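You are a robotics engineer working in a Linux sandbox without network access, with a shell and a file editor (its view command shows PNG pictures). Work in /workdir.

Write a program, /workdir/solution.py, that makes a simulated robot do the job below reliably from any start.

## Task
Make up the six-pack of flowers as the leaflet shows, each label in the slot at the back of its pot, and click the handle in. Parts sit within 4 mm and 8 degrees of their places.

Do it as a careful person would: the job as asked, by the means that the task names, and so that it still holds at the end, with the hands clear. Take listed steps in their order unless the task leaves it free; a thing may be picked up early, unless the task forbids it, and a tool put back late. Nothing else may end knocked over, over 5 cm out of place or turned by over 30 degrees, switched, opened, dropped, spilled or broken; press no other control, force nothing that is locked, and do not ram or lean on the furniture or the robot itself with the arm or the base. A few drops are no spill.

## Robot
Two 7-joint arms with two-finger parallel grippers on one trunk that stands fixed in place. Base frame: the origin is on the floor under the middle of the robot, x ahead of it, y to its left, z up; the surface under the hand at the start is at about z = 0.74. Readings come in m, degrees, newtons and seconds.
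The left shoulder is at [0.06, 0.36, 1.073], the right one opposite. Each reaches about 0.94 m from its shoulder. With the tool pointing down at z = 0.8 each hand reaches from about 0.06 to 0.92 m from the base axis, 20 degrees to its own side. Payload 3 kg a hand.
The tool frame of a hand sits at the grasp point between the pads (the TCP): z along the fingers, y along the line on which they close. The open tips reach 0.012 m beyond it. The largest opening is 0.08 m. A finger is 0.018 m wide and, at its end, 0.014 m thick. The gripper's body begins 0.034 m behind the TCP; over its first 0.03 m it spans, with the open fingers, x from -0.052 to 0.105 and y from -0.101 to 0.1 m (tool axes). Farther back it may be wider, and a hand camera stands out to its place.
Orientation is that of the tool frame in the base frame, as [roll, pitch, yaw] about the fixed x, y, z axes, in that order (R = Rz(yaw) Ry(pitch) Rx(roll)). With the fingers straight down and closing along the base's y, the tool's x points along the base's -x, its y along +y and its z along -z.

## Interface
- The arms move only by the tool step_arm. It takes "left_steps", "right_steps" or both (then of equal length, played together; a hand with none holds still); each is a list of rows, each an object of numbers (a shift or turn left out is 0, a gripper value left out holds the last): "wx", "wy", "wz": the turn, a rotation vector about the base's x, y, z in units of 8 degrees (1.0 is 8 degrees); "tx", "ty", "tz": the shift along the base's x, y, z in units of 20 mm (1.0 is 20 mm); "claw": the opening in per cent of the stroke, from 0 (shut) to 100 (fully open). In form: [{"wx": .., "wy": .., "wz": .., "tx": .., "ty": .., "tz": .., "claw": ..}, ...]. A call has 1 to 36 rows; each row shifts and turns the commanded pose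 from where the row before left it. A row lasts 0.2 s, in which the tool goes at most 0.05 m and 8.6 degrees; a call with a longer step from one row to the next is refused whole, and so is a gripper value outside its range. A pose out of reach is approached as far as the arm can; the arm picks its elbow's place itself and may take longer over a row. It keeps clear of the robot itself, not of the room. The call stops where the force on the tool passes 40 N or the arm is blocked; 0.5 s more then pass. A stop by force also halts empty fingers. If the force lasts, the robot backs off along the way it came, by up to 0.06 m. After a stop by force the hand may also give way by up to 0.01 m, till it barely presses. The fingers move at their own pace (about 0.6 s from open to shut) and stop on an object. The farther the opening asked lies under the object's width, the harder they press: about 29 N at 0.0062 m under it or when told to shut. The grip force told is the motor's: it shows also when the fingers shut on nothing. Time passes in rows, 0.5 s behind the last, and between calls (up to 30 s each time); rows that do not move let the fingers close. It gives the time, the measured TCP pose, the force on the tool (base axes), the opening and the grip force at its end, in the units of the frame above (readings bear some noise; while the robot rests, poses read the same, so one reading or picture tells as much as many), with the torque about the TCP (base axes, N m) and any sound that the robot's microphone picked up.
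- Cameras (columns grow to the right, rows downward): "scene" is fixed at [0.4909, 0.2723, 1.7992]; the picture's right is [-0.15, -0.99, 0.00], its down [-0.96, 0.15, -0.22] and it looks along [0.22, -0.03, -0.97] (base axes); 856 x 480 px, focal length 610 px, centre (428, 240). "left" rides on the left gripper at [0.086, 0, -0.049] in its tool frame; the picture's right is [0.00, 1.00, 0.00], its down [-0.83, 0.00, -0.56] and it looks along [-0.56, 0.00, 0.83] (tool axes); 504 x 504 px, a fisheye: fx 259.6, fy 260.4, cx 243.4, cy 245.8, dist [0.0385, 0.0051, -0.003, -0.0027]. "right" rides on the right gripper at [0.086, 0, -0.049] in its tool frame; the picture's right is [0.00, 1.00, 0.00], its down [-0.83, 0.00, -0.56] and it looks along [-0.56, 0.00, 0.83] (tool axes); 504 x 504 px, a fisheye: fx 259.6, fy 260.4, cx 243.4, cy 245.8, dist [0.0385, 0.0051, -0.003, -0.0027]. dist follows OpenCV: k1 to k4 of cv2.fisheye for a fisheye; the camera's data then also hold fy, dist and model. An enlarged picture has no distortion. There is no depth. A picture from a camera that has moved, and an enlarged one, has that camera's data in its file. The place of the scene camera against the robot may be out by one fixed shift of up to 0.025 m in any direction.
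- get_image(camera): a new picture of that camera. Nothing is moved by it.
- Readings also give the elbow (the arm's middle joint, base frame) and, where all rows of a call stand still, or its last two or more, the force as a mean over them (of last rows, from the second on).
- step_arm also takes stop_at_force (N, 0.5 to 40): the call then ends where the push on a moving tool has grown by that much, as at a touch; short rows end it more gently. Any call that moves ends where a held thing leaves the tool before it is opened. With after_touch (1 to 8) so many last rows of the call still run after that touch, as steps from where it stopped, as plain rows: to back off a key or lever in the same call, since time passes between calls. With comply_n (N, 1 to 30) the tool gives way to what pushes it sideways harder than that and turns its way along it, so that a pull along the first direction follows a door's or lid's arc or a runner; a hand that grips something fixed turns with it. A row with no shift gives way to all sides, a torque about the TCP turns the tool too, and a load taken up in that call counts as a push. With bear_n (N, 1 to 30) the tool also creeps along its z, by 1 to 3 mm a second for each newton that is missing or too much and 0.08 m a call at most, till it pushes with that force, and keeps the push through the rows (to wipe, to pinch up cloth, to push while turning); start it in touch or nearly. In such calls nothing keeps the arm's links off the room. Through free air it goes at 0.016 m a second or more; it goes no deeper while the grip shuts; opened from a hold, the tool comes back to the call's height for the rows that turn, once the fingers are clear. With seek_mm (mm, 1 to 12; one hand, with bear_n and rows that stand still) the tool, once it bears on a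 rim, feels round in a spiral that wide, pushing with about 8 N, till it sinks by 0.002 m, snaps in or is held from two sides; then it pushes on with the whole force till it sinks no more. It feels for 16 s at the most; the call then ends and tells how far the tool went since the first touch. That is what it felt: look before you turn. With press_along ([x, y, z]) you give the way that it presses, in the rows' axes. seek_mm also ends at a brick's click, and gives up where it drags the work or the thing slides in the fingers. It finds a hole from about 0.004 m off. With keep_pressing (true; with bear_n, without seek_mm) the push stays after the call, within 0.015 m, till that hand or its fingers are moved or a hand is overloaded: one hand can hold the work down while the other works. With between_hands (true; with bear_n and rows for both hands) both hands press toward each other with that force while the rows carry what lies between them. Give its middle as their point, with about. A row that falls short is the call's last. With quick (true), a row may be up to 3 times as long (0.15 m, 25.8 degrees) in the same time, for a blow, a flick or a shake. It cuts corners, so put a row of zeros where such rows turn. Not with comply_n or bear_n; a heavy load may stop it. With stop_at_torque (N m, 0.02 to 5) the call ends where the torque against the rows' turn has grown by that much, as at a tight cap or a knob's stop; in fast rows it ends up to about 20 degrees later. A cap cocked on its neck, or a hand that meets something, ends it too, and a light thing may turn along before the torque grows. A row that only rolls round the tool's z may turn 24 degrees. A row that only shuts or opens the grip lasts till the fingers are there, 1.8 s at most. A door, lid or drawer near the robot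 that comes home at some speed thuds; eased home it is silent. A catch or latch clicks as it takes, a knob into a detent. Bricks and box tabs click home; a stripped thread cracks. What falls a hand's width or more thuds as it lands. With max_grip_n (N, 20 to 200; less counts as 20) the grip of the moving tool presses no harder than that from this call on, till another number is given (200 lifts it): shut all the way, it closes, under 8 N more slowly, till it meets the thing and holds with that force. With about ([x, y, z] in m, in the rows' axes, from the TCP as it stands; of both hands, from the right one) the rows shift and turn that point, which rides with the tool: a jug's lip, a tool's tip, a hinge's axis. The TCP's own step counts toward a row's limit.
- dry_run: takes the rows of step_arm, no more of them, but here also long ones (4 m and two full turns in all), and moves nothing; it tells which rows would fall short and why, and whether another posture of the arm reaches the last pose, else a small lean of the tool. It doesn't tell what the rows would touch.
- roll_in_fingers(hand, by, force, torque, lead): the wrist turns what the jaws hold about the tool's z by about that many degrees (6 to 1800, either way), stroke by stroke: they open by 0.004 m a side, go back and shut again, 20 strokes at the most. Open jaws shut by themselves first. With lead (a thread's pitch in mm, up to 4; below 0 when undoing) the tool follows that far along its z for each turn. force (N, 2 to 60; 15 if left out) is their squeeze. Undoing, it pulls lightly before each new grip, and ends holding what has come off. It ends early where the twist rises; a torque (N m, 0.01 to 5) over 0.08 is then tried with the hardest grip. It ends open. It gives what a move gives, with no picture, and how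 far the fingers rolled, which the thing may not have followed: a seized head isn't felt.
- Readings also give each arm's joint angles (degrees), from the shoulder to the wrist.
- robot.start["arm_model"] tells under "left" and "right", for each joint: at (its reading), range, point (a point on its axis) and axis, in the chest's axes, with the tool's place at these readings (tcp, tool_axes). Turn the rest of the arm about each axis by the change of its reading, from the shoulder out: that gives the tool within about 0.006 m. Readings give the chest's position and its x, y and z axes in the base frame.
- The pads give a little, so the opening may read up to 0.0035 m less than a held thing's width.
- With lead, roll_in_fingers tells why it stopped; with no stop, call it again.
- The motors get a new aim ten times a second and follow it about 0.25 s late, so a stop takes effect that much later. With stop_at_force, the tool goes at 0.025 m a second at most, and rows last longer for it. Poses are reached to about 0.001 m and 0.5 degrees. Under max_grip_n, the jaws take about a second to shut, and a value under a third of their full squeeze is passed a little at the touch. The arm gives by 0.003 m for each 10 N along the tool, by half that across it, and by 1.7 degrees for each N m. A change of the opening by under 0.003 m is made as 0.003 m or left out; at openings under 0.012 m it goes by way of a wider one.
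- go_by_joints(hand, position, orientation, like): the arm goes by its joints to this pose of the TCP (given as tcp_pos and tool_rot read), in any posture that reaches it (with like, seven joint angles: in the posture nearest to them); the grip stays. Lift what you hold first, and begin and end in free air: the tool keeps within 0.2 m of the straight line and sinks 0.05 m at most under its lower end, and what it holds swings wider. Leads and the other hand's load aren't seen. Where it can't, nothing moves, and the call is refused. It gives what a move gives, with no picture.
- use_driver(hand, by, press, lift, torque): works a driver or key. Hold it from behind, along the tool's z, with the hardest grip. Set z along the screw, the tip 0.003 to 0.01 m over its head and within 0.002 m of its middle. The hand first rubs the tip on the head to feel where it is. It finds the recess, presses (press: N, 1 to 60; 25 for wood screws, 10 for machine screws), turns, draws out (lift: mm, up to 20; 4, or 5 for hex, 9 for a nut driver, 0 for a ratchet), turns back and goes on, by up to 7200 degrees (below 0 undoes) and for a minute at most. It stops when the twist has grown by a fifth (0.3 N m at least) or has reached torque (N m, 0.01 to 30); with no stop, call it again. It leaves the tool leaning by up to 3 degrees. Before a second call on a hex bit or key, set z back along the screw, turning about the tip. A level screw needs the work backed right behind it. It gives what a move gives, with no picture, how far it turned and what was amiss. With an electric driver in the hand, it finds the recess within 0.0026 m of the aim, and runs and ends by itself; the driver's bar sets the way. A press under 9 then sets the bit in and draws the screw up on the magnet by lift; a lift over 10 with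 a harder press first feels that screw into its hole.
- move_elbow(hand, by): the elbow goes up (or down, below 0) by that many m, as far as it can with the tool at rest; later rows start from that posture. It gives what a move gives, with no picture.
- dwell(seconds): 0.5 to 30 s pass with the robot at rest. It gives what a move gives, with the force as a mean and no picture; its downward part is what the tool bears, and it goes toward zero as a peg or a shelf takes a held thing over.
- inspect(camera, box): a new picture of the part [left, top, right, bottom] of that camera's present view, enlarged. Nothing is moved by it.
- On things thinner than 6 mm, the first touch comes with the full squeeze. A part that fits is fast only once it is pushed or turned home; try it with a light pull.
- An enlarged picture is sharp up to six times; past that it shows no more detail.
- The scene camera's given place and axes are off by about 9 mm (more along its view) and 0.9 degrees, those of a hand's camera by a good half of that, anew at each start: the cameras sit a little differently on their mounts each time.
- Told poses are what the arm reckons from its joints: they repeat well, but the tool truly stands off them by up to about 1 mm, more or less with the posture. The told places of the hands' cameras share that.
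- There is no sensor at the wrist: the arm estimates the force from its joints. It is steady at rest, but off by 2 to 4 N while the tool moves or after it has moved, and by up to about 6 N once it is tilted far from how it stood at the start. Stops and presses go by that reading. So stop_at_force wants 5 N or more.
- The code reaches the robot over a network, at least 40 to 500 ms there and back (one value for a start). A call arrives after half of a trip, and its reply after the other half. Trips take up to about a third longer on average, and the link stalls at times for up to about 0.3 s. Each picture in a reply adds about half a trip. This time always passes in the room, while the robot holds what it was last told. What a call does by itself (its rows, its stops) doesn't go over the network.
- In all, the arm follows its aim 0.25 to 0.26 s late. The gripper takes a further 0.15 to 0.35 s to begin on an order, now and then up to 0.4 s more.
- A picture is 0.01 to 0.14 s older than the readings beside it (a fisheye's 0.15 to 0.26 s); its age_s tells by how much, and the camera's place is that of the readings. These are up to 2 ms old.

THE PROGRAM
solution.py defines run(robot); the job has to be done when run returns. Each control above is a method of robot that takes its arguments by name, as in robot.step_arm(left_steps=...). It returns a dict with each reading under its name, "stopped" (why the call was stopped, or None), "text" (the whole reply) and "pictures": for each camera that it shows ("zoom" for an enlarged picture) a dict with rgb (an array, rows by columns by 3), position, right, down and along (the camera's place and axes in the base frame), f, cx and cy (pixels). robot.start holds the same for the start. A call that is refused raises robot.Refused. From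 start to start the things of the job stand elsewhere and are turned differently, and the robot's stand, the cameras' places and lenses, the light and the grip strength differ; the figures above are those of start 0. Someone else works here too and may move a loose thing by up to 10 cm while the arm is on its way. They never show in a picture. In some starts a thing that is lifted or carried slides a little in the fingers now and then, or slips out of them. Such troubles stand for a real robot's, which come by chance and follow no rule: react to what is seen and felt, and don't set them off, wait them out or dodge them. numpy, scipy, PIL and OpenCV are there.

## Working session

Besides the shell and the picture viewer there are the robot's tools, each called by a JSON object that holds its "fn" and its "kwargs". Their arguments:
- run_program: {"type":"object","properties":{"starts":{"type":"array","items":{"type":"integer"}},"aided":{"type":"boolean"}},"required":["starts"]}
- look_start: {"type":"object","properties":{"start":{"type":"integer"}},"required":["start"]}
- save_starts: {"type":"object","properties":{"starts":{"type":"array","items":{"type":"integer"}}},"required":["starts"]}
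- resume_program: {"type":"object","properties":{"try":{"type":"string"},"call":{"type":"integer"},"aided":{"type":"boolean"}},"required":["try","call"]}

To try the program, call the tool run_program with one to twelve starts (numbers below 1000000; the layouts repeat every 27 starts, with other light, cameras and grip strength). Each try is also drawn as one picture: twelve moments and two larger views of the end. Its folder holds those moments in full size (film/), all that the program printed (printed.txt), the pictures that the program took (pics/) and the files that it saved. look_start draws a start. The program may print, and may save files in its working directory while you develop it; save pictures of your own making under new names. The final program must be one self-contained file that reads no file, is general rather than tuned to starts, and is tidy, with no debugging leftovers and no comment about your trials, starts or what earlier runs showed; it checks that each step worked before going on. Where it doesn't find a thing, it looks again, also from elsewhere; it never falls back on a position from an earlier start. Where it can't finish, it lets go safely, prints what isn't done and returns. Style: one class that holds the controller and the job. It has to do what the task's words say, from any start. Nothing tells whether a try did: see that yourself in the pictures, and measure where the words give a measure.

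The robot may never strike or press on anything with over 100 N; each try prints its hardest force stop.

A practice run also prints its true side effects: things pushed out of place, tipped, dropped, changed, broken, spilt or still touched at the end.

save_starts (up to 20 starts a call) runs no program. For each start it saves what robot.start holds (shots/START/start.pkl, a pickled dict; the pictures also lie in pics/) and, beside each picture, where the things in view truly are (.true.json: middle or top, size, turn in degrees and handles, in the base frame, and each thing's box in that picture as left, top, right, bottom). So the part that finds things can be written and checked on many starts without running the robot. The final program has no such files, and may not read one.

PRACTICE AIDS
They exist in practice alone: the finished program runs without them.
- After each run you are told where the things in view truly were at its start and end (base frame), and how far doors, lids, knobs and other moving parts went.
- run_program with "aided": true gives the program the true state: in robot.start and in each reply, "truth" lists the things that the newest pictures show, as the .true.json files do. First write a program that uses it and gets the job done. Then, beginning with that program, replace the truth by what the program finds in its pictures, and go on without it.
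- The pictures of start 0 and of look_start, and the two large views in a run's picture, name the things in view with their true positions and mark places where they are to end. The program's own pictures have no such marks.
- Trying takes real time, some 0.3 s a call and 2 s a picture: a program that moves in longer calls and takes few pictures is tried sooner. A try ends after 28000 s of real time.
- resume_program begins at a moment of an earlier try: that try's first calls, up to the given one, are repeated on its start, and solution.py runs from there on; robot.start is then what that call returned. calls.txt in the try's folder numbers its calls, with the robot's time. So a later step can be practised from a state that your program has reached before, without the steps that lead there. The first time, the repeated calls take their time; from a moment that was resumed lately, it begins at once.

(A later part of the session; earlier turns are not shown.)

```bash
cd /workdir && cat src/c_parts.py src/d_arm.py
```

```text
def both_ends(edges):
    return np.vstack([edges, placed(flat(0, 0, 0, 180), edges)])


def rounded_square(half, z):
    side = np.array([[half, -0.77 * half, z], [half, 0.77 * half, z], [0.93 * half, 0.93 * half, z]]) * MM
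    return np.vstack([side @ turn("z", angle).T for angle in (0, 90, 180, 270)])


def rounded(box, radius):
    """Points on the corners of a box whose edges are rounded."""
    ways = np.array([(x, y, z) for x in range(3) for y in range(3) for z in range(3)][1:], float)
    ways = np.unique((ways / norm(ways, axis=1, keepdims=True)).round(6), axis=0)
    signs = np.array([(x, y, z) for x in (-1, 1) for y in (-1, 1) for z in (-1, 1)])[:, None]
    return (box.mean(0) + signs * ((box[1] - box[0]) / 2 + radius * (ways - 1))).reshape(-1, 3)


def boxes(*spans):
    """Boxes as low and high corners, from their spans along x, y and z in millimetres."""
    return np.sort(np.array(spans, float), axis=2).transpose(0, 2, 1) * MM


# The parts' own axes: origin under the middle, x to the back, y to the left.
LUGS = both_ends(np.vstack([outline(oblong(9.4, 4.4, 0, 117), 36, DARKER, 3, 0.2),
                            outline([(16, 111), (16, 127), (-16, 127), (-16, 111)], 36, ANY, 6, 0.2, False)]))
CARRIER = np.vstack([outline(oblong(70, 106), 36, DARKER), outline(oblong(75, 111), 36, ANY, 9), LUGS])
ROWS = (("purple", "yellow", "red"), ("pink", "orange", "white"))
HOLES = {colour: (x, y) for row, x in zip(ROWS, (36, -36)) for colour, y in zip(row, (-72, 0, 72))}
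DECK_HOLES = np.vstack([outline(oblong(23.2, 23.2, *hole), 4, ANY, 8, 0.2) for hole in HOLES.values()])
DECK = np.vstack([outline(oblong(69, 105), 4, ANY, 12), DECK_HOLES])
DECK_CORNERS = np.c_[oblong(0.069, 0.105), np.zeros(4)]
POT_LIP = np.vstack([rounded_square(26, 56), rounded_square(26, 51.7)])
POT_CUP = np.vstack([rounded_square(24.2, 52), rounded_square(19.2, 0)])
POT_RIM = outline(oblong(26, 26), 56, DARKER, 6, 0.18)
SLOT = flat(16.2 * MM, 0, 51 * MM)
SLOT_EDGES = np.vstack([outline(oblong(3.4, 8.5), 0, LIGHTER, 1.5, 0.15), outline(oblong(1.3, 6.1), 0, DARKER, 1.5, 0.2)])
POT_MOUTH = np.vstack([outline(oblong(24, 24), 56, DARKER, 4, 0.15), placed(SLOT, SLOT_EDGES[::2])])
BLOOM = np.array([-4, 0, 99]) * MM
POT_MIDDLE = flat(0, 0, 0.03)
LYING = frame((-0.03, 0, 0.0188), turn("y", 82.2))  # a pot on its side with its plant along x, from the spot under it
BLOCK = np.array([(x, y, z) for x, y in oblong(40, 85) for z in (0, 24)]) * MM
BLOCK_TOP = outline(oblong(40, 85), 24, DARKER, 8)
BLOCK_SLOTS = [flat(x * MM, y * MM, 5 * MM) for x in (-24, 24) for y in (55, 0, -55)]
STAKE, HEAD = (np.array([(x, side * y, z) for x in (-0.8, 0.8) for side in (1, -1) for y, z in profile]) * MM
               for profile in (((2.5, 0), (5.6, 7), (5.6, 40)), ((5.6, 40), (12, 44), (12, 68), (10, 70))))
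HEAD_FACE = np.array([(0, y, z) for y in (-7, -3.5, 0, 3.5, 7) for z in (48, 52, 56, 60, 64)]) * MM
HANDLE_TOP = outline(oblong(9, 121), 149, GREENER, 6)
HANDLE_ENDS = np.array([(0, 117, 0), (0, -117, 0)]) * MM
HUES = {"red": 2, "orange": 20, "yellow": 46, "purple": 264, "pink": 334}
DECK_SEAT, POT_SEAT, HANDLE_SEAT, SOCKET_TOP, SLOT_DEPTH = 0.029, 0.005, 0.005, 0.036, 0.022
GRIP_WIDTHS = {"deck": 0.0245, "pot": 0.052, "label": 0.001, "handle": 0.0175}

# How free a pose is in a fit: of a thing that stands on the table, one that is propped up, and one in the hand.
LEVEL = (0.005, 0.005, 1e-4, 1e-4, 1e-4, 0.15)
STEADY = (0.002, 0.002, 1e-4, 1e-4, 1e-4, 0.004)
PROPPED = (0.005, 0.005, 0.002, 0.01, 0.01, 0.1)
FREE = (0.005, 0.005, 0.005, 0.1, 0.1, 0.1)
TUMBLED = (0.006, 0.006, 0.008, 0.3, 0.3, 0.3)
SLOT_SLACK = (0.003, 0.003, 0.0003, 0.001, 0.001, 0.05)
HELD_LABEL = (0.001, 0.0005, 0.0001, 0.001, 0.003, 0.003)
SET_LABEL = (0.0005, 0.001, 0.003, 0.05, 0.02, 0.02)
HELD_HANDLE = (0.003, 0.001, 0.002, 0.02, 0.02, 0.01)
IN_PADS = (0.002, 0.0005, 0.002, 0.003, 0.02, 0.005)
YAWS, QUARTERS = np.arange(-60, 61, 3), (0, 90, -90, 180)
SCANS = {"carrier": (CARRIER, 0, LEVEL), "deck": (DECK, 0.016, PROPPED),
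         "block": (BLOCK_TOP, 0, LEVEL), "handle": (HANDLE_TOP, HANDLE_SEAT, LEVEL)}
# The share of its edges that a part must show where it is expected; searching, it must show more.
LEAST_SHARE = {"carrier": 0.35, "deck": 0.4, "block": 0.45, "handle": 0.4, "pot": 0.35, "slot": 0.6, "label": 0.4}
SURE_SHARE = {"carrier": 0.65, "deck": 0.55, "block": 0.5, "handle": 0.45, "pot": 0.35}

# Rough bodies, for keeping clear of things and for telling what hides what.
BODIES = {
    "pot": boxes([(-26, 26), (-26, 26), (0, 56)], [(-22, 14), (-18, 18), (56, 103)]),
    "carrier": boxes([(-75, 75), (-111, 111), (0, 36)], [(-16, 16), (-127, 127), (0, 36)]),
    "deck": boxes(*[[x, (-105, 105), (0, 4)] for x in ((-69, -59), (-13, 13), (59, 69))],
                  *[[(-69, 69), y, (0, 4)] for y in ((-105, -95), (-49, -23), (23, 49), (95, 105))]),
    "block": boxes([(-40, 40), (-85, 85), (0, 24)], [(-25, -20), (-67, 67), (24, 75)], [(23, 28), (-67, 67), (24, 75)]),
    "handle": boxes([(-9, 9), (-121, 121), (138, 149)], [(-9, 9), (113, 121), (0, 138)], [(-9, 9), (-121, -113), (0, 138)]),
    "label": boxes([(-0.2, 0.2), (-4.5, 4.5), (1.5, 42)], [(-0.2, 0.2), (-11, 11), (42, 69)]),
    "stand": boxes([(-25, 25), (-140, 140), (-5, 18)]),
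}
HANDLE_PARTS = [rounded(box, 2.2 * MM) for box in BODIES["handle"]]


def hand_body(opening):
    half = opening / MM / 2
    fingers = [[(-9.5, 9.5), (side * half, side * (half + thick)), z]
               for side in (1, -1) for thick, z in ((14.5, (-6.5, 12)), (20, (-15, -6.5)), (26, (-34, -15)))]
    palm = [[(-thick, thick), (-102, 102), z] for thick, z in ((19.5, (-45, -34)), (24, (-70, -45)), (30, (-100, -70)))]
    return boxes(*palm, [(-52, 0), (-16, 16), (-85, -49)], [(20, 105), (-22, 22), (-85, -47)],
                 [(-45, 45), (-45, 45), (-220, -95)], *fingers)


CAMERA_BOX = 4


def skin(body):
    """Points over the tops and halfway down the sides of a body's boxes."""
    points = []
    for low, high in body:
        xs, ys = (np.linspace(a, b, int((b - a) / 0.013) + 2) for a, b in zip(low[:2], high[:2]))
        points += [(x, y, z) for x in xs for y in ys for z in (high[2], (low[2] + high[2]) / 2)
                   if z == high[2] or x in xs[[0, -1]] or y in ys[[0, -1]]]
    return np.array(points)


SKINS = {kind: skin(body) for kind, body in BODIES.items()}
SKINS["pot"] = np.vstack([skin(BODIES["pot"][:1]), rounded_square(19.2, 0)]
                         + [ring((BLOOM[0], 0, z * MM), radius * MM) for radius, z in ((14, 72), (14, 86), (8, 93), (8, 102))])


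def kind_of(name):
    return "pot" if name in HOLES else name.split()[-1]


def fallen(pot):
    return pot[2, 2] < 0.99 or pot[2, 3] > TABLE + 0.012


def span(grip):
    """How wide a pot is between the pads of a grip."""
    return 2 * (POT_LIP @ grip[:3, 1]).max()


def headroom(pose, body):
    """How far a body's lowest corner is above the table."""
    return (body * pose[2, :3]).min(1).sum(1).min() + pose[2, 3] - TABLE


def clearances(pose, body, points):
    """How far each point is from a body, up to 2 cm."""
    local, room = carry(inv(pose), points), np.full(len(points), 0.02)
    close = np.flatnonzero(((local > body.min((0, 1)) - 0.02) & (local < body.max((0, 1)) + 0.02)).all(1))
    beyond = np.maximum(np.maximum(body[:, :1] - local[close], local[close] - body[:, 1:]), 0)
    room[close] = np.minimum(np.sqrt((beyond ** 2).sum(-1).min(0)), 0.02)
    return room


def tightness(room):
    """The cost of passing a thing with so little room, counted in moves."""
    return np.where(room > 0.0003, 5 * np.exp(-room / 0.0025), np.inf)


def near_edge(spot):
    """The cost of setting a pot down near the table's front edge, counted in moves."""
    return 8 * max(0.69 - spot[0, 3], 0)


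def lean_and_spin(hand, pose):
    """A tool's orientation as a lean (rotation vector) after a spin, counted about the middle of the wrist's range."""
    axis = np.cross(-UP, pose[:3, 2])
    lean = axis / max(norm(axis), 1e-9) * np.arccos(np.clip(-pose[2, 2], -1, 1))
    spin = heading(Rotation.from_rotvec(-lean).as_matrix() @ pose[:3, :3] @ DOWN)
    return lean, wrap(spin + 70 * SIDE[hand]) - 70 * SIDE[hand]


def wrist_of(hand, pose):
    """Where the wrist is from the shoulder, for a pose of the tool."""
    axis = pose[:3, 2]
    arm = pose[:3, 3] - 0.2074 * axis - SHOULDER[hand]
    across = arm - arm @ axis * axis
    return arm - 0.088 * across / norm(across)


def forearm_pitch(wrist):
    """The angle from the vertical of the line from the elbow down to the wrist."""
    return np.arccos(-wrist[2] / norm(wrist)) - np.arccos(min(1.273 * norm(wrist) + 0.0606 / norm(wrist), 1))


def wrist_balls(hand, pose):
    """The middles of two balls that hold the wrist and the forearm's fork, which bulges toward the other arm."""
    axis, wrist = pose[:3, 2], wrist_of(hand, pose)
    flange, pitch = pose[:3, 3] - 0.2074 * axis, forearm_pitch(wrist) - 0.21
    outward = (flange - SHOULDER[hand] - wrist) / 0.088
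    forearm = np.r_[np.sin(pitch) * wrist[:2] / norm(wrist[:2]), -np.cos(pitch)]
    across = forearm - forearm @ axis * axis + (max(-forearm @ outward, 0) + 0.2) * outward
    across /= norm(across)
    return flange - 0.088 * across + np.outer((0, 0.075 * SIDE[hand]), np.cross(axis, across))


def brushing(distance):
    """The cost of a thing so far from the middle of a wrist ball, counted in moves."""
    return np.minimum(4 * np.exp((0.058 - distance) / 0.008), 12)


def stretch(hand, pose):
    """The share of its length that the arm needs for a pose of its tool; over 1 where it can't take the pose."""
    wrist = wrist_of(hand, pose)
    share = norm(wrist) / 0.7185
    if not 0.35 < share < 1:
        return 2.0
    twist = lean_and_spin(hand, pose)[1] - np.degrees(np.arctan2(wrist[1], wrist[0])) + 57 * SIDE[hand]
    bend = np.arctan2(pose[:2, 2] @ wrist[:2] / norm(wrist[:2]), -pose[2, 2]) - forearm_pitch(wrist)
    return share if abs(twist) < 156 and np.degrees(bend) < 16 else 2.0


def cramped(hand, pose):
    """Whether a pose needs the upper arm nearly upright, where the shoulder may swing right round."""
    wrist = wrist_of(hand, pose)
    return np.hypot(norm(wrist[:2]) - 0.15, wrist[2] - 0.29) < 0.393


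def pot_grips():
    """Tool poses in a pot's axes, with their costs; the first quarter come from the front.

    The hand leans away from the plant, so that the palm passes it, and has its camera on top.
    """
    grips = []
    for side in QUARTERS:
        for lean, cost in ((20, 0.4), (25, 0.1), (30, 0), (35, 0.02), (40, 0.06), (45, 0.12), (50, 0.25), (55, 0.5)):
            palm_edge = 19.5 * np.cos(np.radians(lean)) - 34 * np.sin(np.radians(lean))
            least = max(palm_edge + 11 + 4 * np.cos(np.radians(side)), 7)
            for further, height in ((0, 55), (0, 59), (6, 55), (6, 59), (19, 55)):
                ahead = min(least + further, 26 if further > 6 else 23)
                pose = flat(0, 0, 0, side) @ frame((-ahead * MM, 0, height * MM), hand_axes(180, lean))
                grips.append((pose, cost + 0.15 * (height > 55) + 0.2 * (side != 0) + 0.04 * (ahead - least)))
    return grips


def rough_grips():
    """Tool poses all round a pot that may lie any way, with their costs; they come in sets, one for each of ROLLS.

    Pads that meet the pot askew roll it about square to themselves, so that it is then held as by the first set.
    """
    grips, palm = [], hand_body(0.08)[:CAMERA_BOX + 1]
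    for roll, spin, lean, ahead, height in product(ROLLS, (0, 180), (30, 45, 55, 65, 80, 95, 110, 130, 155), (4, 12, 20, 26), (53, 36, 20)):
        pose = flat(0, 0, 0, roll) @ frame((-ahead * MM, 0, height * MM), hand_axes(spin, lean))
        cost = abs(wrap(roll, 90)) / 12 + 0.03 * (ahead + 53 - height) + 2 ** ((ahead - 17 - height / 6) / 3)
        grips.append((pose, cost + 3 * tightness(clearances(pose, palm, SKINS["pot"]).min() - 0.004) if cost < 6 else np.inf))
    return grips


ROLLS = range(0, 360, 15)
POT_GRIPS, ROUGH_GRIPS = pot_grips(), rough_grips()
FRONT_GRIPS, SQUARE_GRIPS = POT_GRIPS[:len(POT_GRIPS) // 4], ROUGH_GRIPS[:len(ROUGH_GRIPS) // len(ROLLS)]
# The leans let the hand's camera see past the deck's end, and past the handle's bar to both legs' ends.
DECK_GRIP = frame((0, 0.003, 0.006), hand_axes(-90, 18, 90))
HANDLE_GRIP = frame((0, 0, 0.1435), hand_axes(-90, 25))
LABEL_GRIPS = [frame((0, 0, (73 + 0.07 * lean) * MM), hand_axes(-90, lean, -90)) for lean in range(0, 40, 5)]


def above(grasp, height):
    """Where a leaning hand comes from: above the grasp and a little behind it, in the plane between its pads."""
    way = UP - 0.3 * grasp[:3, 2] * (1, 1, 0)
    return shifted(grasp, height * (way - way @ grasp[:3, 1] * grasp[:3, 1]))


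def hidden(view, points, bodies):
    """Which points lie behind any of some bodies (each a pose and its boxes), as a view has them."""
    behind = np.zeros(len(points), bool)
    for pose, body in bodies:
        eye = carry(inv(pose), view["pose"][:3, 3])
        grown = body + np.array([-1.5, 1.5])[:, None] * MM
        crossings = (grown[:, :, None] - eye) / (carry(inv(pose), points) - eye + 1e-12)
        enter, leave = crossings.min(1).max(-1), crossings.max(1).min(-1)
        behind |= ((enter < leave) & (enter > 0) & (enter < 0.97)).any(0)
    return behind


def colour_of(tint):
    """The flower colour that a tint is, or None."""
    hue, saturation, value = cv2.cvtColor(np.float32([[tint]]), cv2.COLOR_RGB2HSV)[0, 0]
    if saturation < 0.22:
        return "white" if value > 0.4 else None
    colour = min(HUES, key=lambda name: abs(wrap(hue - HUES[name])))
    return colour if abs(wrap(hue - HUES[colour])) < 22 and value > (0.12 if colour == "purple" else 0.25) else None


def pot_edges(view, pose):
    eye = carry(inv(pose), view["pose"][:3, 3])
    into_mouth = view["f"] / norm(eye) > 1500 and eye[2] > 0.1 and pose[2, 2] > 0.95
    rows = [POT_MOUTH] if into_mouth else []
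    for part, other in ((POT_LIP, POT_CUP), (POT_CUP, POT_LIP)):
        edges = silhouette(view, pose, part, GREYER if into_mouth else DARKER, 0.003)
        hull = cv2.convexHull(project(view, carry(pose, other)).astype(np.float32))
        pixels = project(view, carry(pose, edges[:, :3])).tolist()
        rows.append(edges[[k for k, pixel in enumerate(pixels) if cv2.pointPolygonTest(hull, pixel, False) < 0]])
    return np.vstack(rows)


def block_edges(view, pose):
    edges = silhouette(view, pose, BLOCK, DARKER, 0.006)
    return edges[~hidden(view, carry(pose, edges[:, :3]), [(pose, BODIES["block"][1:])])]


def handle_edges(view, pose):
    rows = []
    for k, part in enumerate(HANDLE_PARTS):
        edges = silhouette(view, pose, part, GREENER, 0.002)
        edges = edges[(edges[:, 2] < 0.025) | (np.arange(len(edges)) % 3 == 0)]
        rows.append(edges[~hidden(view, carry(pose, edges[:, :3]), [(pose, np.delete(BODIES["handle"], k, 0))])])
    edges = np.vstack(rows)
    edges = edges[(edges[:, 2] > 0.146) | (abs(edges[:, 1]) < 0.11) | (edges[:, 2] < 0.134)]
    return edges[norm(carry(inv(view["pose"]) @ pose, edges[:, :3]), axis=1) > 0.08]


def label_edges(view, pose):
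    stake, head = (silhouette(view, pose, part, ANY, 0.0015) for part in (STAKE, HEAD))
    edges = np.vstack([stake[stake[:, 2] < 0.0395], head[head[:, 2] > 0.0405]])
    return edges[carry(pose, edges[:, :3])[:, 2] > TABLE + POT_SEAT + SLOT[2, 3]]


EDGES = {"pot": pot_edges, "block": block_edges, "handle": handle_edges, "label": label_edges,
         "carrier": lambda view, pose: CARRIER, "deck": lambda view, pose: DECK, "slot": lambda view, pose: SLOT_EDGES}


def commonest_colour(view, points):
    """The flower colour that most of some points have, or None."""
    colours = [colour_of(tint) for tint in tints(view, points)]
    colour = max(HOLES, key=colours.count)
    return colour if colours.count(colour) > len(colours) / 2 else None


def flower_on(view, pot):
    """The colour of the flower, if a black pot with one stands at a pose."""
    red, green, blue = np.median(tints(view, carry(pot, POT_RIM[:, :3] * (0.93, 0.93, 1))), axis=0)
    if max(red, green, blue) > 0.55 or red - blue > 0.08:
        return None
    petals = np.vstack([ring(BLOOM, 0.005), ring(BLOOM, 0.008)])
    colours = [commonest_colour(view, carry(pot @ flat(0, 0, 0, quarter), petals)) for quarter in QUARTERS]
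    # Seen from the side, the table behind a flower would pass for white petals.
    from_above = view["pose"][2, 3] - pot[2, 3] > 0.85 * gap(view["pose"], pot)
    return next((colour for colour in colours if colour in HUES), "white" if "white" in colours and from_above else None)


def coloured_like(view, name, pose):
    """Whether the top of a part at a pose has that part's colour."""
    if name not in ("block", "handle"):
        return True
    points = carry(pose, SCANS[name][0][:, :3] * ((0.8, 0.9, 1) if name == "block" else (0.4, 0.9, 1)))
    red, green, blue = tints(view, points)[inside(view, project(view, points))].T
    fitting = (red > 1.2 * green) & (green > blue) if name == "block" else green > 1.3 * red
    return fitting.sum() >= 0.6 * len(fitting)


def bare(view, spot):
    """Whether a view shows the table's own colour all round a spot."""
    points = np.vstack([ring(spot, 0.02), ring(spot, 0.04)])
    red, _, blue = tints(view, points).T + 1e-3
    return np.mean(inside(view, project(view, points)) & (abs(np.log(blue / red) + 0.05) < 0.1) & (red > 0.45)) > 0.85


def black_patch(views, centre, radius, height, front):
    """How black, and where, the blackest pot-sized patch is that no pot or hand explains, at a height and behind a front."""
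    shares = 0
    for view in views:
        grid, colours, shown = plan_view(view, np.r_[centre[:2], TABLE + height], radius, 0.003)
        dark = [body for name, body in view["bodies"].items() if name in HOLES or name in SIDE]
        explained = hidden(view, 2 * grid.reshape(-1, 3) - view["pose"][:3, 3], dark).reshape(shown.shape)
        red, green, blue = (colours / view["white"]).transpose(2, 0, 1)
        black = shown & ~explained & (green < 0.42) & (abs(red - blue) < 0.08) & (abs(green - blue) < 0.07) & (grid[..., 0] > front)
        shares = shares + cv2.GaussianBlur(black / len(views), (0, 0), 5, borderType=cv2.BORDER_CONSTANT)
    return shares.max(), grid.reshape(-1, 3)[shares.argmax()]


def without(view, names):
    return {**view, "bodies": {name: body for name, body in view["bodies"].items() if name not in names}}


def between(hand, start, goal, pace):
    """The poses on the straight way to a goal, a row apart."""
    a, b = (np.r_[pose[:3, 3], *lean_and_spin(hand, pose)] for pose in (start, goal))
    angle = np.degrees(norm(b[3:6] - a[3:6])) + abs(b[6] - a[6])
    return [frame(at[:3], Rotation.from_rotvec(at[3:6]).as_matrix() @ turn("z", at[6]) @ DOWN)
            for at in np.linspace(a, b, 1 + int(np.ceil(max(gap(start, goal) / pace, angle / 7.5, 1))))[1:]]


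def reachable(hand, pose):
    """A pose in free air, drawn toward the shoulder or away from it as far as the arm needs."""
    way = (pose[:3, 3] - SHOULDER[hand]) * (1, 1, 0)
    drawn = (shifted(pose, sign * share * way) for share in np.arange(0, 0.8, 0.005) for sign in (-1, 1))
    return next((other for other in drawn if stretch(hand, other) < 0.995 and not cramped(hand, other)), pose)


def raised(pose, height):
    return shifted(pose, max(height - pose[2, 3], 0) * UP)


def near(place, pose, distance, degrees):
    return pose is not None and gap(place, pose) < distance and norm(rotvec(place[:3, :3].T @ pose[:3, :3])) < degrees



class SixPack:
    """The controller of both arms and the job.

    A step that can't be finished raises RuntimeError; a move in which a hand loses its load raises InterruptedError.
    """

    def __init__(self, robot):
        self.robot = robot
        self.now = dict(robot.start)
        self.lens = {hand: robot.start["pictures"][hand] for hand in SIDE}
        self.mount = {hand: inv(self.tool(hand)) @ self.camera_pose(self.lens[hand]) for hand in SIDE}
        self.fix = {hand: np.eye(4) for hand in SIDE}  # a camera's true place against its told one
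        self.white = {}                                # the table's colour in each camera
        self.at = {}                                   # where things are
        self.held = {}                                 # what a hand holds, and its pose in the tool's axes
        self.taken_from = {}                           # where a hand took what it holds
        self.ground = []                               # spots of the table where a pot may be set aside
        self.slots = {}                                # each label's place in the block
        self.done = []
        self.working = None

    # Moving

    def tool(self, hand):
        return frame(self.now[hand + "_tcp_pos"], turn("xyz", self.now[hand + "_tool_rot"]))

    def width(self, hand):
        return self.now[hand + "_grip_width"]

    def play(self, hand, rows, **options):
        self.now.update(self.robot.step_arm(**{hand + "_steps": rows}, **options))
        return not self.now["stopped"]

    def move(self, hand, *goals, pace=0.035, opening=None, **options):
        """Goes through poses on straight lines; tells whether the last was reached."""
        path = [self.tool(hand)]
        for goal in goals:
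            path += between(hand, path[-1], goal, pace)
        steps = [np.r_[(b[:3, 3] - a[:3, 3]) / 0.02, rotvec(b[:3, :3] @ a[:3, :3].T) / 8] for a, b in zip(path, path[1:])]
        rows = [dict(zip(("tx", "ty", "tz", "wx", "wy", "wz"), step.tolist())) for step in steps] + [{}]
        if opening is not None:
            rows[0]["claw"] = opening / 0.0008
        played = all(self.play(hand, rows[k:k + 36], **options) for k in range(0, len(rows), 36))
        if hand in self.held and ("left the tool" in str(self.now["stopped"])
                                  or self.width(hand) < GRIP_WIDTHS[kind_of(self.held[hand][0])] * 0.65 - 0.002):
            raise InterruptedError(hand)
        return played and near(goals[-1], self.tool(hand), 0.006, 3)

    def rise(self, hand, height, **options):
        return self.move(hand, shifted(self.tool(hand), height * UP), **options)

    def travel(self, hand, goal, height=0.92, **options):
        """Clears the other hand away, then crosses over to a pose."""
        if hand != self.working:
            self.park(OTHER[hand])
        self.working = hand
        return self.cross(hand, goal, height, **options)

    def cross(self, hand, goal, least_height, **options):
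        """Rises till the hand and its load clear the things, crosses over and comes down to a pose."""
        self.mend_posture(hand)
        start, points, bodies = self.tool(hand), self.obstacles(), [(np.eye(4), hand_body(0.08))]
        if hand in self.held:
            bodies.append((self.held[hand][1], BODIES[kind_of(self.held[hand][0])]))
        for height in np.arange(least_height, 1.07, 0.02):
            corners = start, raised(start, height), raised(goal, height), goal
            up, over, down = ([reachable(hand, pose) for pose in between(hand, a, b, 0.03)] for a, b in zip(corners, corners[1:]))
            if all((clearances(pose @ offset, body, points) > 0.015).all() for pose in up[-1:] + over for offset, body in bodies):
                break
        arrived = self.move(hand, *up, *over, *down[:-1], goal, pace=0.045, **options)
        return arrived or (not self.now["stopped"] and self.move(hand, goal, stop_at_force=10))

    def mend_posture(self, hand):
        """Keeps the upper arm leaning forward and the elbow up, so that the shoulder never comes to its end."""
        angles = self.now[hand + "_joint angles"]
        if angles[1] < 5:
            pose = reachable(hand, raised(self.tool(hand), 1.02))
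            self.rise(hand, pose[2, 3] - self.tool(hand)[2, 3])
            orientation = Rotation.from_matrix(pose[:3, :3]).as_euler("xyz", degrees=True)
            with suppress(self.robot.Refused):
                self.now.update(self.robot.go_by_joints(hand=hand, position=pose[:3, 3].tolist(), orientation=orientation.tolist(),
                                                        like=[10, 15, 0, 110, 0, 60, angles[6]]))
        elif abs(angles[2]) > 40:
            self.now.update(self.robot.move_elbow(hand=hand, by=0.2))

    def park(self, hand):
        axes = self.tool(hand)[:3, :3] if hand in self.held else hand_axes(-140 * SIDE[hand], 10)
        home = reachable(hand, frame((0.64, 0.04 + 0.56 * SIDE[hand], 1.06 if hand in self.held else 0.98), axes))
        if gap(home, self.tool(hand)) > 0.02:
            self.cross(hand, home, 0.95)

    def claw(self, hand, opening, **options):
        self.play(hand, [{"claw": opening / 0.0008}], **options)
        return self.width(hand)

    def grasp(self, hand, name, pose, force, leeway=0.004):
        """Comes down on a part and shuts the fingers; backs off again if the part isn't between them."""
        start, opening = self.tool(hand), self.width(hand)
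        if self.move(hand, pose, stop_at_force=7):
            if abs(self.claw(hand, 0, max_grip_n=force) - GRIP_WIDTHS[kind_of(name)]) < leeway:
                # The pads centre the part and square it to themselves.
                off = inv(self.tool(hand)) @ pose
                squared = frame(off[:3, 3] * (1, 0, 1), turn("y", rotvec(off[:3, :3])[1]))
                self.taken_from[hand] = self.at.pop(name)
                self.held[hand] = name, squared @ inv(pose) @ self.taken_from[hand]
                return True
            self.claw(hand, opening)
        self.move(hand, start, pace=0.015)
        return False

    def load(self, hand):
        """Where the thing in a hand is."""
        return self.tool(hand) @ self.held[hand][1]

    def tool_for(self, hand, place):
        """The tool's pose that puts the thing in a hand at a place."""
        return place @ inv(self.held[hand][1])

    def release(self, hand, opening):
        self.claw(hand, opening)
        self.at[self.held[hand][0]] = self.load(hand)
        del self.held[hand]
```

```bash
cd /workdir && cat src/e_plan.py
```

```text
    # Planning the pots' moves

    def obstacles(self, *but):
        skins = [carry(pose, SKINS[kind_of(name)]) for name, pose in self.at.items() if name not in but]
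        return np.vstack([np.zeros((0, 3))] + skins)

    def seat(self, colour):
        return self.at["carrier"] @ flat(HOLES[colour][0] * MM, HOLES[colour][1] * MM, POT_SEAT)

    def grip_costs(self, place, grips, fixed, pots=()):
        """What each grip of each hand on a pot at a place costs: among the fixed things, and by each pot that may stand near."""
        base, crowding = np.full((2, len(grips)), np.inf), np.zeros((len(pots), 2, len(grips)), np.float32)
        distances, blooms = np.array([gap(place, pot) for pot in pots]), np.reshape([carry(pot, BLOOM) for pot in pots], (-1, 3))
        close = np.flatnonzero(distances < 0.22)
        points = np.reshape([carry(pots[k], SKINS["pot"]) for k in close], (-1, 3))
        for g, (grip, cost) in enumerate(grips):
            grasp = place @ grip
            if grasp[2, 2] > -0.3 or cost == np.inf or min(shares := [stretch(hand, grasp) for hand in SIDE]) > 0.997:
                continue
            hand_boxes = hand_body(span(grip) + (0.009 if fallen(place) else 0.004))
            cost += 3 * abs(grasp[2, 1])
            cost += tightness(min(clearances(grasp, hand_boxes, fixed).min(), headroom(grasp, hand_boxes) - 0.003))
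            if np.isfinite(cost) and len(close):
                crowding[close, :, g] = tightness(clearances(grasp, hand_boxes, points).reshape(len(close), -1).min(1))[:, None]
            for h, hand in enumerate(SIDE):
                if np.isfinite(cost) and shares[h] <= 0.997:
                    balls = wrist_balls(hand, grasp)
                    nearest = min(cdist(balls, fixed).min(), balls[:, 2].min() - TABLE)
                    base[h, g] = cost + 40 * max(shares[h] - 0.985, 0) + brushing(nearest)
                    crowding[:, h, g] += brushing(cdist(balls, blooms).min(0) - 0.008)
        crowding[distances < 0.055] = np.inf
        return base, crowding

    def free_spots(self):
        points = self.obstacles(*HOLES)[:, :2]
        return [flat(x, y, TABLE, 0.5 * np.degrees(np.arctan2(min(y - 0.36, 0), x)))
                for x, y in self.ground if norm(points - (x, y), axis=1).min() > 0.045]

    def plan_pots(self):
        """The cheapest found order of moves that fills the rows in turn, or None.

        Pots that stand in the way are set aside, and the right hand passes on those that the left can't reach.
        """
        loose = [colour for colour in HOLES if colour not in self.done]
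        spots = self.free_spots()
        spots += [spot @ flat(0, 0, 0, 90 * quarters) for spot in spots[::3]
                  for quarters in {round(heading(self.at[colour]) / 90) for colour in loose} - {0}]
        places = [self.seat(colour) for colour in HOLES] + [self.at[colour] for colour in loose] + spots
        fixed, first_spot = self.obstacles(*HOLES), len(HOLES) + len(loose)
        base, crowding = map(np.array, zip(*[self.grip_costs(place, POT_GRIPS, fixed, places) for place in places]))
        spans = np.array([[gap(a, b) for a in places] for b in places])
        crowding[first_spot:][spans[first_spot:] < 0.08] = np.inf
        crowding[:len(HOLES), :len(HOLES)] = 0
        base[:len(HOLES), 1], base[:len(HOLES), :, len(FRONT_GRIPS):] = np.inf, np.inf
        base[first_spot:] += np.array([near_edge(spot) for spot in places[first_spot:]])[:, None, None]
        known = {}

        def move_costs(k, state):
            """The costs of taking pot k to each place by each hand, and on from each place to its hole."""
            if (k, state) not in known:
                costs = base + crowding[:, state[:k] + state[k + 1:]].sum(1)
                there = 1 + spans[state[k], :, None] + (costs + costs[state[k]]).min(2)
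                there[[p for p in range(first_spot) if p != k]] = np.inf
                known[k, state] = there, 1 + spans[k] + (costs + costs[k]).min((1, 2))
            return known[k, state]

        chance, best = np.random.default_rng(0), (40.0, None)
        for attempt in range(4000):
            if attempt >= 800 and best[1]:
                break
            state = tuple(len(HOLES) + loose.index(colour) if colour in loose else k for k, colour in enumerate(HOLES))
            total, moves, whim = 0.0, [], chance.choice([0.3, 1.0, 3.0])
            while (left := [k for k in range(len(HOLES)) if state[k] != k]) and total + len(left) < best[0]:
                options = []
                for k in left:
                    there, onward = move_costs(k, state)
                    there = there.min(1)
                    if k // 3 == left[0] // 3:
                        through = (there + onward)[first_spot:]
                        options += [(there[k], k, k), (through.min(), k, first_spot + through.argmin())]
                    close = np.exp(-spans[[state[other] for other in left if other != k]] / 0.1).sum(0)
                    aside = (there + close + 2 * chance.random(len(there)))[first_spot:]
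                    options.append((aside.min() + (4 if state[k] >= first_spot else 1), k, first_spot + aside.argmin()))
                _, k, place = min(options, key=lambda option: option[0] + chance.exponential(whim))
                costs = move_costs(k, state)[0][place]
                moves.append(partial(self.move_pot, list(HOLES)[k], list(SIDE)[costs.argmin()], None if place == k else places[place]))
                total, state = total + costs.min(), state[:k] + (place,) + state[k + 1:]
            if not left and total < best[0]:
                best = total, moves
        return best[1]

    def best_carry(self, colour, hand, places):
        """The cheapest way for a hand to take a pot to one of some places (None for its hole), each with a cost of its own.

        Returns the cost, the place, the grip as it is taken and the grip as it then holds the pot.
        """
        pot, fixed, h = self.at[colour], self.obstacles(colour), list(SIDE).index(hand)
        choices = [(FRONT_GRIPS,) * 2] if places[0][0] is None else [(POT_GRIPS,) * 2, (ROUGH_GRIPS, SQUARE_GRIPS)]
        for grips, holds in choices[-1:] if fallen(pot) else choices:
            taking = self.grip_costs(pot, grips, fixed)[0][h].reshape(-1, len(holds))
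            holds = [(grip, cost + taken) for (grip, cost), taken in zip(holds, taking.min(0))]
            costs = np.array([cost + (self.grip_costs(place, holds, fixed) if place is not None else
                                      self.grip_costs(self.seat(colour), holds, self.obstacles(colour, *set(self.done) - {"deck"})))[0][h]
                              for place, cost in places])
            if np.isfinite(costs.min()):
                p, g = np.unravel_index(costs.argmin(), costs.shape)
                return costs.min(), places[p][0], grips[taking[:, g].argmin() * len(holds) + g][0], holds[g][0]
        return np.inf, None, None, None

    def roomy(self, colour, place):
        return clearances(place, BODIES["pot"], self.obstacles(colour)).min() > 0.019

    def spare_spots(self, colour):
        return [(spot, near_edge(spot) + 3 * gap(spot, self.at["carrier"])) for spot in self.free_spots() if self.roomy(colour, spot)]

    def carries(self, colour, places):
        """The ways, each a cost and a step, in which the hands can take a pot to one of some places."""
        ways = [(hand, *self.best_carry(colour, hand, places)) for hand in SIDE if places]
        return [(cost, partial(self.move_pot, colour, hand, place)) for hand, cost, place, _, _ in ways if np.isfinite(cost)]

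    def pushes(self, colour):
        """The ways, each a cost and a step, in which shut fingertips can push a fallen pot to where it can be taken."""
        pot, fixed, shut, ways = self.at[colour], self.obstacles(colour), hand_body(0), []
        own, middle = carry(pot, SKINS["pot"]), (pot @ POT_MIDDLE)[:3, 3]
        for way in ring((0, 0, 0), 1, 16):
            end = flat(*(middle + 0.06 * way)[:2], TABLE, np.degrees(np.arctan2(pot[1, 2], pot[0, 2]))) @ LYING
            if way @ pot[:3, 2] < -0.5 or cdist([end[:2, 3]], self.ground).min() > 0.05 or min(
                    clearances(shifted(pot, far * way), BODIES["pot"][:1], fixed).min() for far in (0.03, 0.06)) < 0.002:
                continue
            later = min(self.grip_costs(end, ROUGH_GRIPS, fixed)[0].min(), 20) + near_edge(end)
            for hand, spin, lean, (along, lift) in product(SIDE, range(0, 360, 30), (0, 20, 40), ((30, 10), (30, 20), (50, 22), (50, 30))):
                aim = carry(pot, (0, 0, along * MM)) + lift * MM * UP
                touch = frame(aim, hand_axes(spin, lean, np.degrees(np.arctan2(*(aim - SHOULDER[hand])[1::-1]))))
                starts = (shifted(touch, -back * way) for back in np.arange(0.035, 0.07, 0.005))
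                start = next((pose for pose in starts if clearances(pose, shut, own).min() > 0.004), None)
                if start is not None:
                    path = [start, touch, shifted(touch, 0.025 * way)]
                    if all(stretch(hand, pose) < 0.995 for pose in path):
                        room = min(min(clearances(pose, shut, fixed).min(), headroom(pose, shut)) for pose in path)
                        wrist = min(cdist(wrist_balls(hand, pose), fixed).min() for pose in path)
                        cost = later + 2 * tightness(room - 0.002) + brushing(wrist) + (lift + lean) / 30
                        ways.append((cost, partial(self.push_pot, hand, start, path[-1])))
        return [way for way in ways if np.isfinite(way[0])]

    def plan_recovery(self, colour):
        """A step, as a plan, that stands a fallen pot up, or lays or pushes it to a better place, or takes a neighbour away."""
        spots, fixed = self.spare_spots(colour), self.obstacles(colour)
        ways = self.carries(colour, spots)
        if not any(cost < 8 for cost, _ in ways):
            beds = [(spot @ flat(0, 0, 0, yaw) @ LYING, spot, cost) for spot, cost in spots[::2] for yaw in (180, 120, -120)]
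            ways += self.carries(colour, [(bed, 3 + cost + sum(self.grip_costs(end, SQUARE_GRIPS, fixed)[0] for end in (bed, spot)).min())
                                          for bed, spot, cost in beds if self.roomy(colour, bed)])
        if not any(cost < 14 for cost, _ in ways):
            ways += [(cost + 10, step) for cost, step in self.pushes(colour)]
            far = [(spot, 18 + cost) for spot, cost in spots if gap(spot, self.at[colour]) > 0.2]
            for other in set(HOLES) - {colour, *self.done}:
                if (distance := gap(self.at[other], self.at[colour])) < 0.17:
                    ways += [(cost + 40 * distance, step) for cost, step in self.carries(other, far)]
        return [min(ways, key=lambda way: way[0])[1]] if ways else None

    def plan_loosening(self, loose):
        """A step, as a plan, that sets aside one of the pots that are too hemmed in for a square grip."""
        ways = [way for colour in loose if self.grip_costs(self.at[colour], FRONT_GRIPS, self.obstacles(colour))[0].min() > 4
                for way in self.carries(colour, [(spot, cost) for spot, cost in self.spare_spots(colour)
                                                 if min(gap(spot, self.at[other]) for other in HOLES) > 0.11])]
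        return [min(ways, key=lambda way: way[0])[1]] if ways else None
```

```bash
cd /workdir && cat src/f_look.py
```

```text
    # Looking

    @staticmethod
    def camera_pose(picture):
        axes = np.column_stack([picture["right"], picture["down"], picture["along"]])
        return frame(picture["position"], Rotation.from_matrix(axes).as_matrix())

    def look(self, hand, points, detail=2.5):
        """An enlarged picture of some points by a hand's camera, of at most so many pixels a millimetre."""
        lens = self.lens[hand]
        local = carry(inv(self.tool(hand) @ self.mount[hand] @ self.fix[hand]), points)
        rays = local[:, :2] / np.maximum(local[:, 2:], 0.6 * norm(local, axis=1, keepdims=True))
        matrix = np.array([[lens["f"], 0, lens["cx"]], [0, lens["fy"], lens["cy"]], [0, 0, 1]])
        pixels = cv2.fisheye.distortPoints(rays[None], matrix, np.array(lens["dist"], float))[0]
        size = np.array(lens["rgb"].shape[1::-1])
        box = np.r_[np.clip(pixels.min(0) - 3, 0, size - 20), np.clip(pixels.max(0) + 3, 20, size)]
        picture = self.robot.inspect(camera=hand, box=box.tolist())["pictures"]["zoom"]
        scale = min(1.0, detail / MM * norm(local.mean(0)) / picture["f"])
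        image = cv2.resize(picture["rgb"].astype(np.float32), None, fx=scale, fy=scale, interpolation=cv2.INTER_AREA)
        image = cv2.GaussianBlur(image, (0, 0), 0.8)
        poses = {**self.at, **{name: self.load(side) for side, (name, _) in self.held.items()}}
        bodies = {name: (pose, BODIES[kind_of(name)]) for name, pose in poses.items()}
        bodies[hand] = self.tool(hand), np.delete(hand_body(self.width(hand)), CAMERA_BOX, 0)
        bodies[OTHER[hand]] = self.tool(OTHER[hand]), hand_body(self.width(OTHER[hand]))
        if hand not in self.white:
            self.white[hand] = table_white(image)
        told = self.camera_pose(picture)
        return {"hand": hand, "told": told, "pose": told @ self.fix[hand], "f": scale * picture["f"], "image": image,
                "centre": scale * np.array([picture["cx"], picture["cy"]]) - 0.5, "white": self.white[hand], "bodies": bodies}

    def stance(self, hand, target, distance, axes):
        """The pose of a tool with given axes whose camera points at a target from a distance."""
        camera = frame(rotation=axes) @ self.mount[hand]
        return reachable(hand, frame(target - distance * camera[:3, 2] - camera[:3, 3], axes))

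    def view_from(self, hand, target, radius, distance, spin=180, lean=30, detail=2.5):
        self.travel(hand, self.stance(hand, target, distance, hand_axes(spin, lean)), 0.97)
        return self.look(hand, ring(target, radius), detail)

    def edges_of(self, name):
        """For fit: the edges of a part that a view shows."""
        own = {"carrier": ["deck"] * ("deck" in self.done), "deck": ["carrier", "empty deck"], "handle": ["handle stand"],
               "slot": [name.split()[0]], "label": [name.split()[0]]}.get(kind_of(name), []) + [name]

        def shape(view, pose):
            edges = EDGES[kind_of(name)](view, pose)
            if name == "carrier" and "deck" in self.done:
                edges = np.vstack([edges, placed(flat(0, 0, DECK_SEAT), DECK_HOLES)])
            points = carry(pose, edges[:, :3])
            others = [body for other, body in view["bodies"].items() if other not in own]
            edges = edges[inside(view, project(view, points)) & ~hidden(view, points, others)]
            return edges if len(edges) >= 10 else edges[:0]
        return shape

    def match(self, views, name, guesses, slack, pivot=np.eye(4), least=LEAST_SHARE, reaches=(8, 5, 3, 2)):
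        """The best fit of a part to some views from some first guesses, or None; slack is about a pivot on the part."""
        edges = self.edges_of(name)

        def shape(view, pose):
            return placed(inv(pivot), edges(view, pose @ inv(pivot)))

        fits = [fit(views, shape, guess @ pivot, slack, reaches) for guess in guesses]
        if name not in dict(self.held.values()):
            fits = [(pose, share * coloured_like(views[0], name, pose @ inv(pivot))) for pose, share in fits]
        pose, share = max(fits, key=lambda found: found[1])
        if share < least[kind_of(name)]:
            return None
        return fit(views, shape, pose, slack, (3, 2))[0] @ inv(pivot)

    def sight(self, view, name, radius):
        """A part that stands within a radius of where it is taken to be, or None; notes its pose."""
        edges, slack = (POT_RIM, LEVEL) if name in HOLES else SCANS[name][::2]
        known = self.at[name]
        if name in HOLES and fallen(known):
            guesses = [known] + [shifted(known, by) for by in ring((0, 0, 0), radius / 2, 8)]
            return known if near(known, self.match([view], name, guesses, LEVEL, inv(known) @ frame(known[:3, 3])), 0.007, 9) else None
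        guesses = scan(view, edges, known[:3, 3], radius, heading(known) + np.arange(-9, 10, 3), 0.001, 1)
        return self.note(name, self.match([view], name, [known] + guesses, slack))

    def note(self, name, pose):
        """Notes where a part was seen, and with it what it carries."""
        if pose is not None:
            if name == "carrier":
                pose = flat(*pose[:2, 3], TABLE, heading(pose))
                self.at.update({part: pose @ inv(self.at[name]) @ self.at[part] for part in self.done})
            if name in HOLES and not fallen(pose):
                sunk = min(gap(pose, self.seat(hole)) for hole in HOLES) < 0.012
                pose = flat(*pose[:2, 3], TABLE + POT_SEAT * sunk, heading(pose))
            if name == "handle":
                self.at["handle stand"] = pose
            self.at[name] = pose
        return pose

    def find_carrier(self, view, centre, radius):
        """The carrier in a picture of a camera whose own place isn't yet known well."""
        guesses = [guess for lift in (-0.01, 0, 0.01)
                   for guess in scan(view, CARRIER, np.r_[centre[:2], TABLE + lift], radius, YAWS, keep=2)]
        return self.match([view], "carrier", guesses, (0.01, 0.01, 0.01, 0.04, 0.04, 0.05), least=SURE_SHARE)

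    def find_fallen(self, view, missing, centre, radius):
        """A pot that lies or leans within a radius of a centre, or None: a black patch, seen again from three sides."""
        hand, front = view["hand"], min(x for x, _ in self.ground) - 0.04
        blackness, spot = black_patch([without(view, missing)], centre, radius, 0.03, front)
        if blackness < 0.62:
            return None
        views = [without(self.view_from(hand, spot, 0.11, 0.28, spin * SIDE[hand], lean, 1.0), missing)
                 for spin, lean in ((0, 0), (-90, 0), (180, 30))]
        patches = [black_patch(views, spot, 0.07, height, front) for height in np.arange(0.025, 0.1, 0.005)]
        middle, reaches = max(patches, key=lambda patch: patch[0])[1], (14, 10, 7, 5, 3, 2)
        guesses = [flat(*patches[0][1][:2], TABLE, yaw) @ LYING for yaw in range(0, 360, 15)]
        pot = self.match(views, "any pot", guesses, LEVEL, inv(LYING), {"pot": 0.72}, reaches)
        if pot is None:
            guesses = [frame(middle + 0.012 * (k % 3 - 1) * UP, axes) @ inv(POT_MIDDLE)
                       for k, axes in enumerate(Rotation.random(450, 0).as_matrix())]
            pot = self.match(views, "any pot", guesses, TUMBLED, POT_MIDDLE, {"pot": 0.58}, reaches)
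        return pot

    def calibrate(self, hand, stances):
        """Works out how a hand's camera sits on its mount, from pictures of the carrier in several stances."""
        sightings = []
        for spin, lean in stances:
            centre = self.at["carrier"][:3, 3]
            view = self.view_from(hand, centre + SOCKET_TOP * UP, 0.16, 0.3, spin, lean)
            seen = self.find_carrier(view, centre, 0.04)
            if seen is None:
                return False
            sightings.append((view["told"], inv(seen) @ view["pose"]))
        known = self.at["carrier"]

        def misses(values):
            rows = [values[:6] / 0.007, values[6:] / ((1, 1, 1) if hand == "left" else (0.0005, 0.0005, 0.002))]
            for told, camera in sightings:
                error = inv(told @ nudge(values[:6])) @ carrier(values) @ camera
                rows += [error[:3, 3] / 0.0006, rotvec(error[:3, :3]) / 0.12]
            return np.concatenate(rows)

        def carrier(values):
            return flat(*known[:2, 3] + values[6:8], TABLE, heading(known) + np.degrees(values[8]))

        result = least_squares(misses, np.zeros(9), x_scale=0.01)
        if abs(result.fun[9:]).max() > 6:
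            return False
        self.fix[hand] = nudge(result.x[:6])
        if hand == "left":
            self.at["carrier"] = carrier(result.x)
        return True

    def find_pots(self, view, centre, radius):
        """The pots that stand within a radius of a centre, by their flowers' colours."""
        guesses = scan(view, POT_RIM, np.r_[centre[:2], TABLE], radius, np.arange(-45, 45, 6), keep=14)
        fits = [fit([view], self.edges_of("any pot"), guess, LEVEL) for guess in guesses]
        found, carrier = {}, carry(self.at["carrier"], SKINS["carrier"])
        for pose, share in sorted(fits, key=lambda found: found[1]):
            colour = flower_on(view, pose) if share > SURE_SHARE["pot"] else None
            if colour is None or (gap(self.at.get(colour, pose), pose) > 0.3 and share < 0.6):
                continue
            if (clearances(pose, BODIES["pot"][:1] * 0.7, carrier) > 0).all() or min(gap(pose, self.seat(hole)) for hole in HOLES) < 0.008:
                facing = heading(self.at.get(colour, np.eye(4)))
                found[colour] = pose @ flat(0, 0, 0, 90 * round((facing - heading(pose)) / 90))
        return found

    def note_parts(self, view, names, centre, radius):
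        """Finds parts within a radius of a centre and notes where they are; returns the names of those not found."""
        view = without(view, names)
        found = self.find_pots(view, centre, radius) if set(names) & set(HOLES) else {}
        for name in set(names) & set(SCANS):
            edges, lift, slack = SCANS[name]
            guesses = scan(view, edges, np.r_[centre[:2], TABLE + lift], radius, YAWS, keep=5)
            found[name] = self.match([view], name, guesses, slack, least=SURE_SHARE)
        missing = [name for name in names if self.note(name, found.get(name)) is None]
        while lost := set(missing) & set(HOLES) & set(self.at):
            view["bodies"].update({name: (self.at[name], BODIES[kind_of(name)]) for name in names if name not in missing})
            if (pot := self.find_fallen(view, missing, centre, radius)) is None:
                break
            colour = min(lost, key=lambda name: gap(self.at[name], pot))
            self.note(colour, pot)
            missing.remove(colour)
        return missing

    def search(self, names, centre):
        """Looks for parts round a centre, where they last were, then all over the table; returns the first view."""
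        stances = [(None, 180, 30), (None, 160, 25), (None, -90, 0), (None, 180, 30)]
        stances += [(y, 180, 30) for y in sorted((-0.3, -0.1, 0.1, 0.3, 0.5), key=lambda y: abs(y - centre[1]))]
        views = []
        for y, spin, lean in stances:
            if y is not None:
                centre = 0.74, y
            elif views and names[0] in self.at:
                centre = self.at[names[0]][:2, 3]
            hand = "left" if centre[1] > 0.04 else "right"
            hand, distance = OTHER[hand] if hand in self.held else hand, 0.36 if views else 0.46
            views.append(self.view_from(hand, np.r_[centre[:2], TABLE], 0.65 * distance, distance, spin * SIDE[hand], lean))
            names = self.note_parts(views[-1], names, centre, 0.56 * distance)
            if not names:
                return views[0]
        raise RuntimeError("not found: " + ", ".join(names))

    def turn_of_pot(self, view, colour):
        """Turns a pot's noted pose by quarters till its slot is where the picture shows it; tells if it was seen."""
        for quarter in QUARTERS:
            pot = self.at[colour] @ flat(0, 0, 0, quarter)
            if near(pot @ SLOT, self.match([view], colour + " slot", [pot @ SLOT], SLOT_SLACK), 0.003, 6):
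                self.at[colour] = pot
                return True
        return False
```

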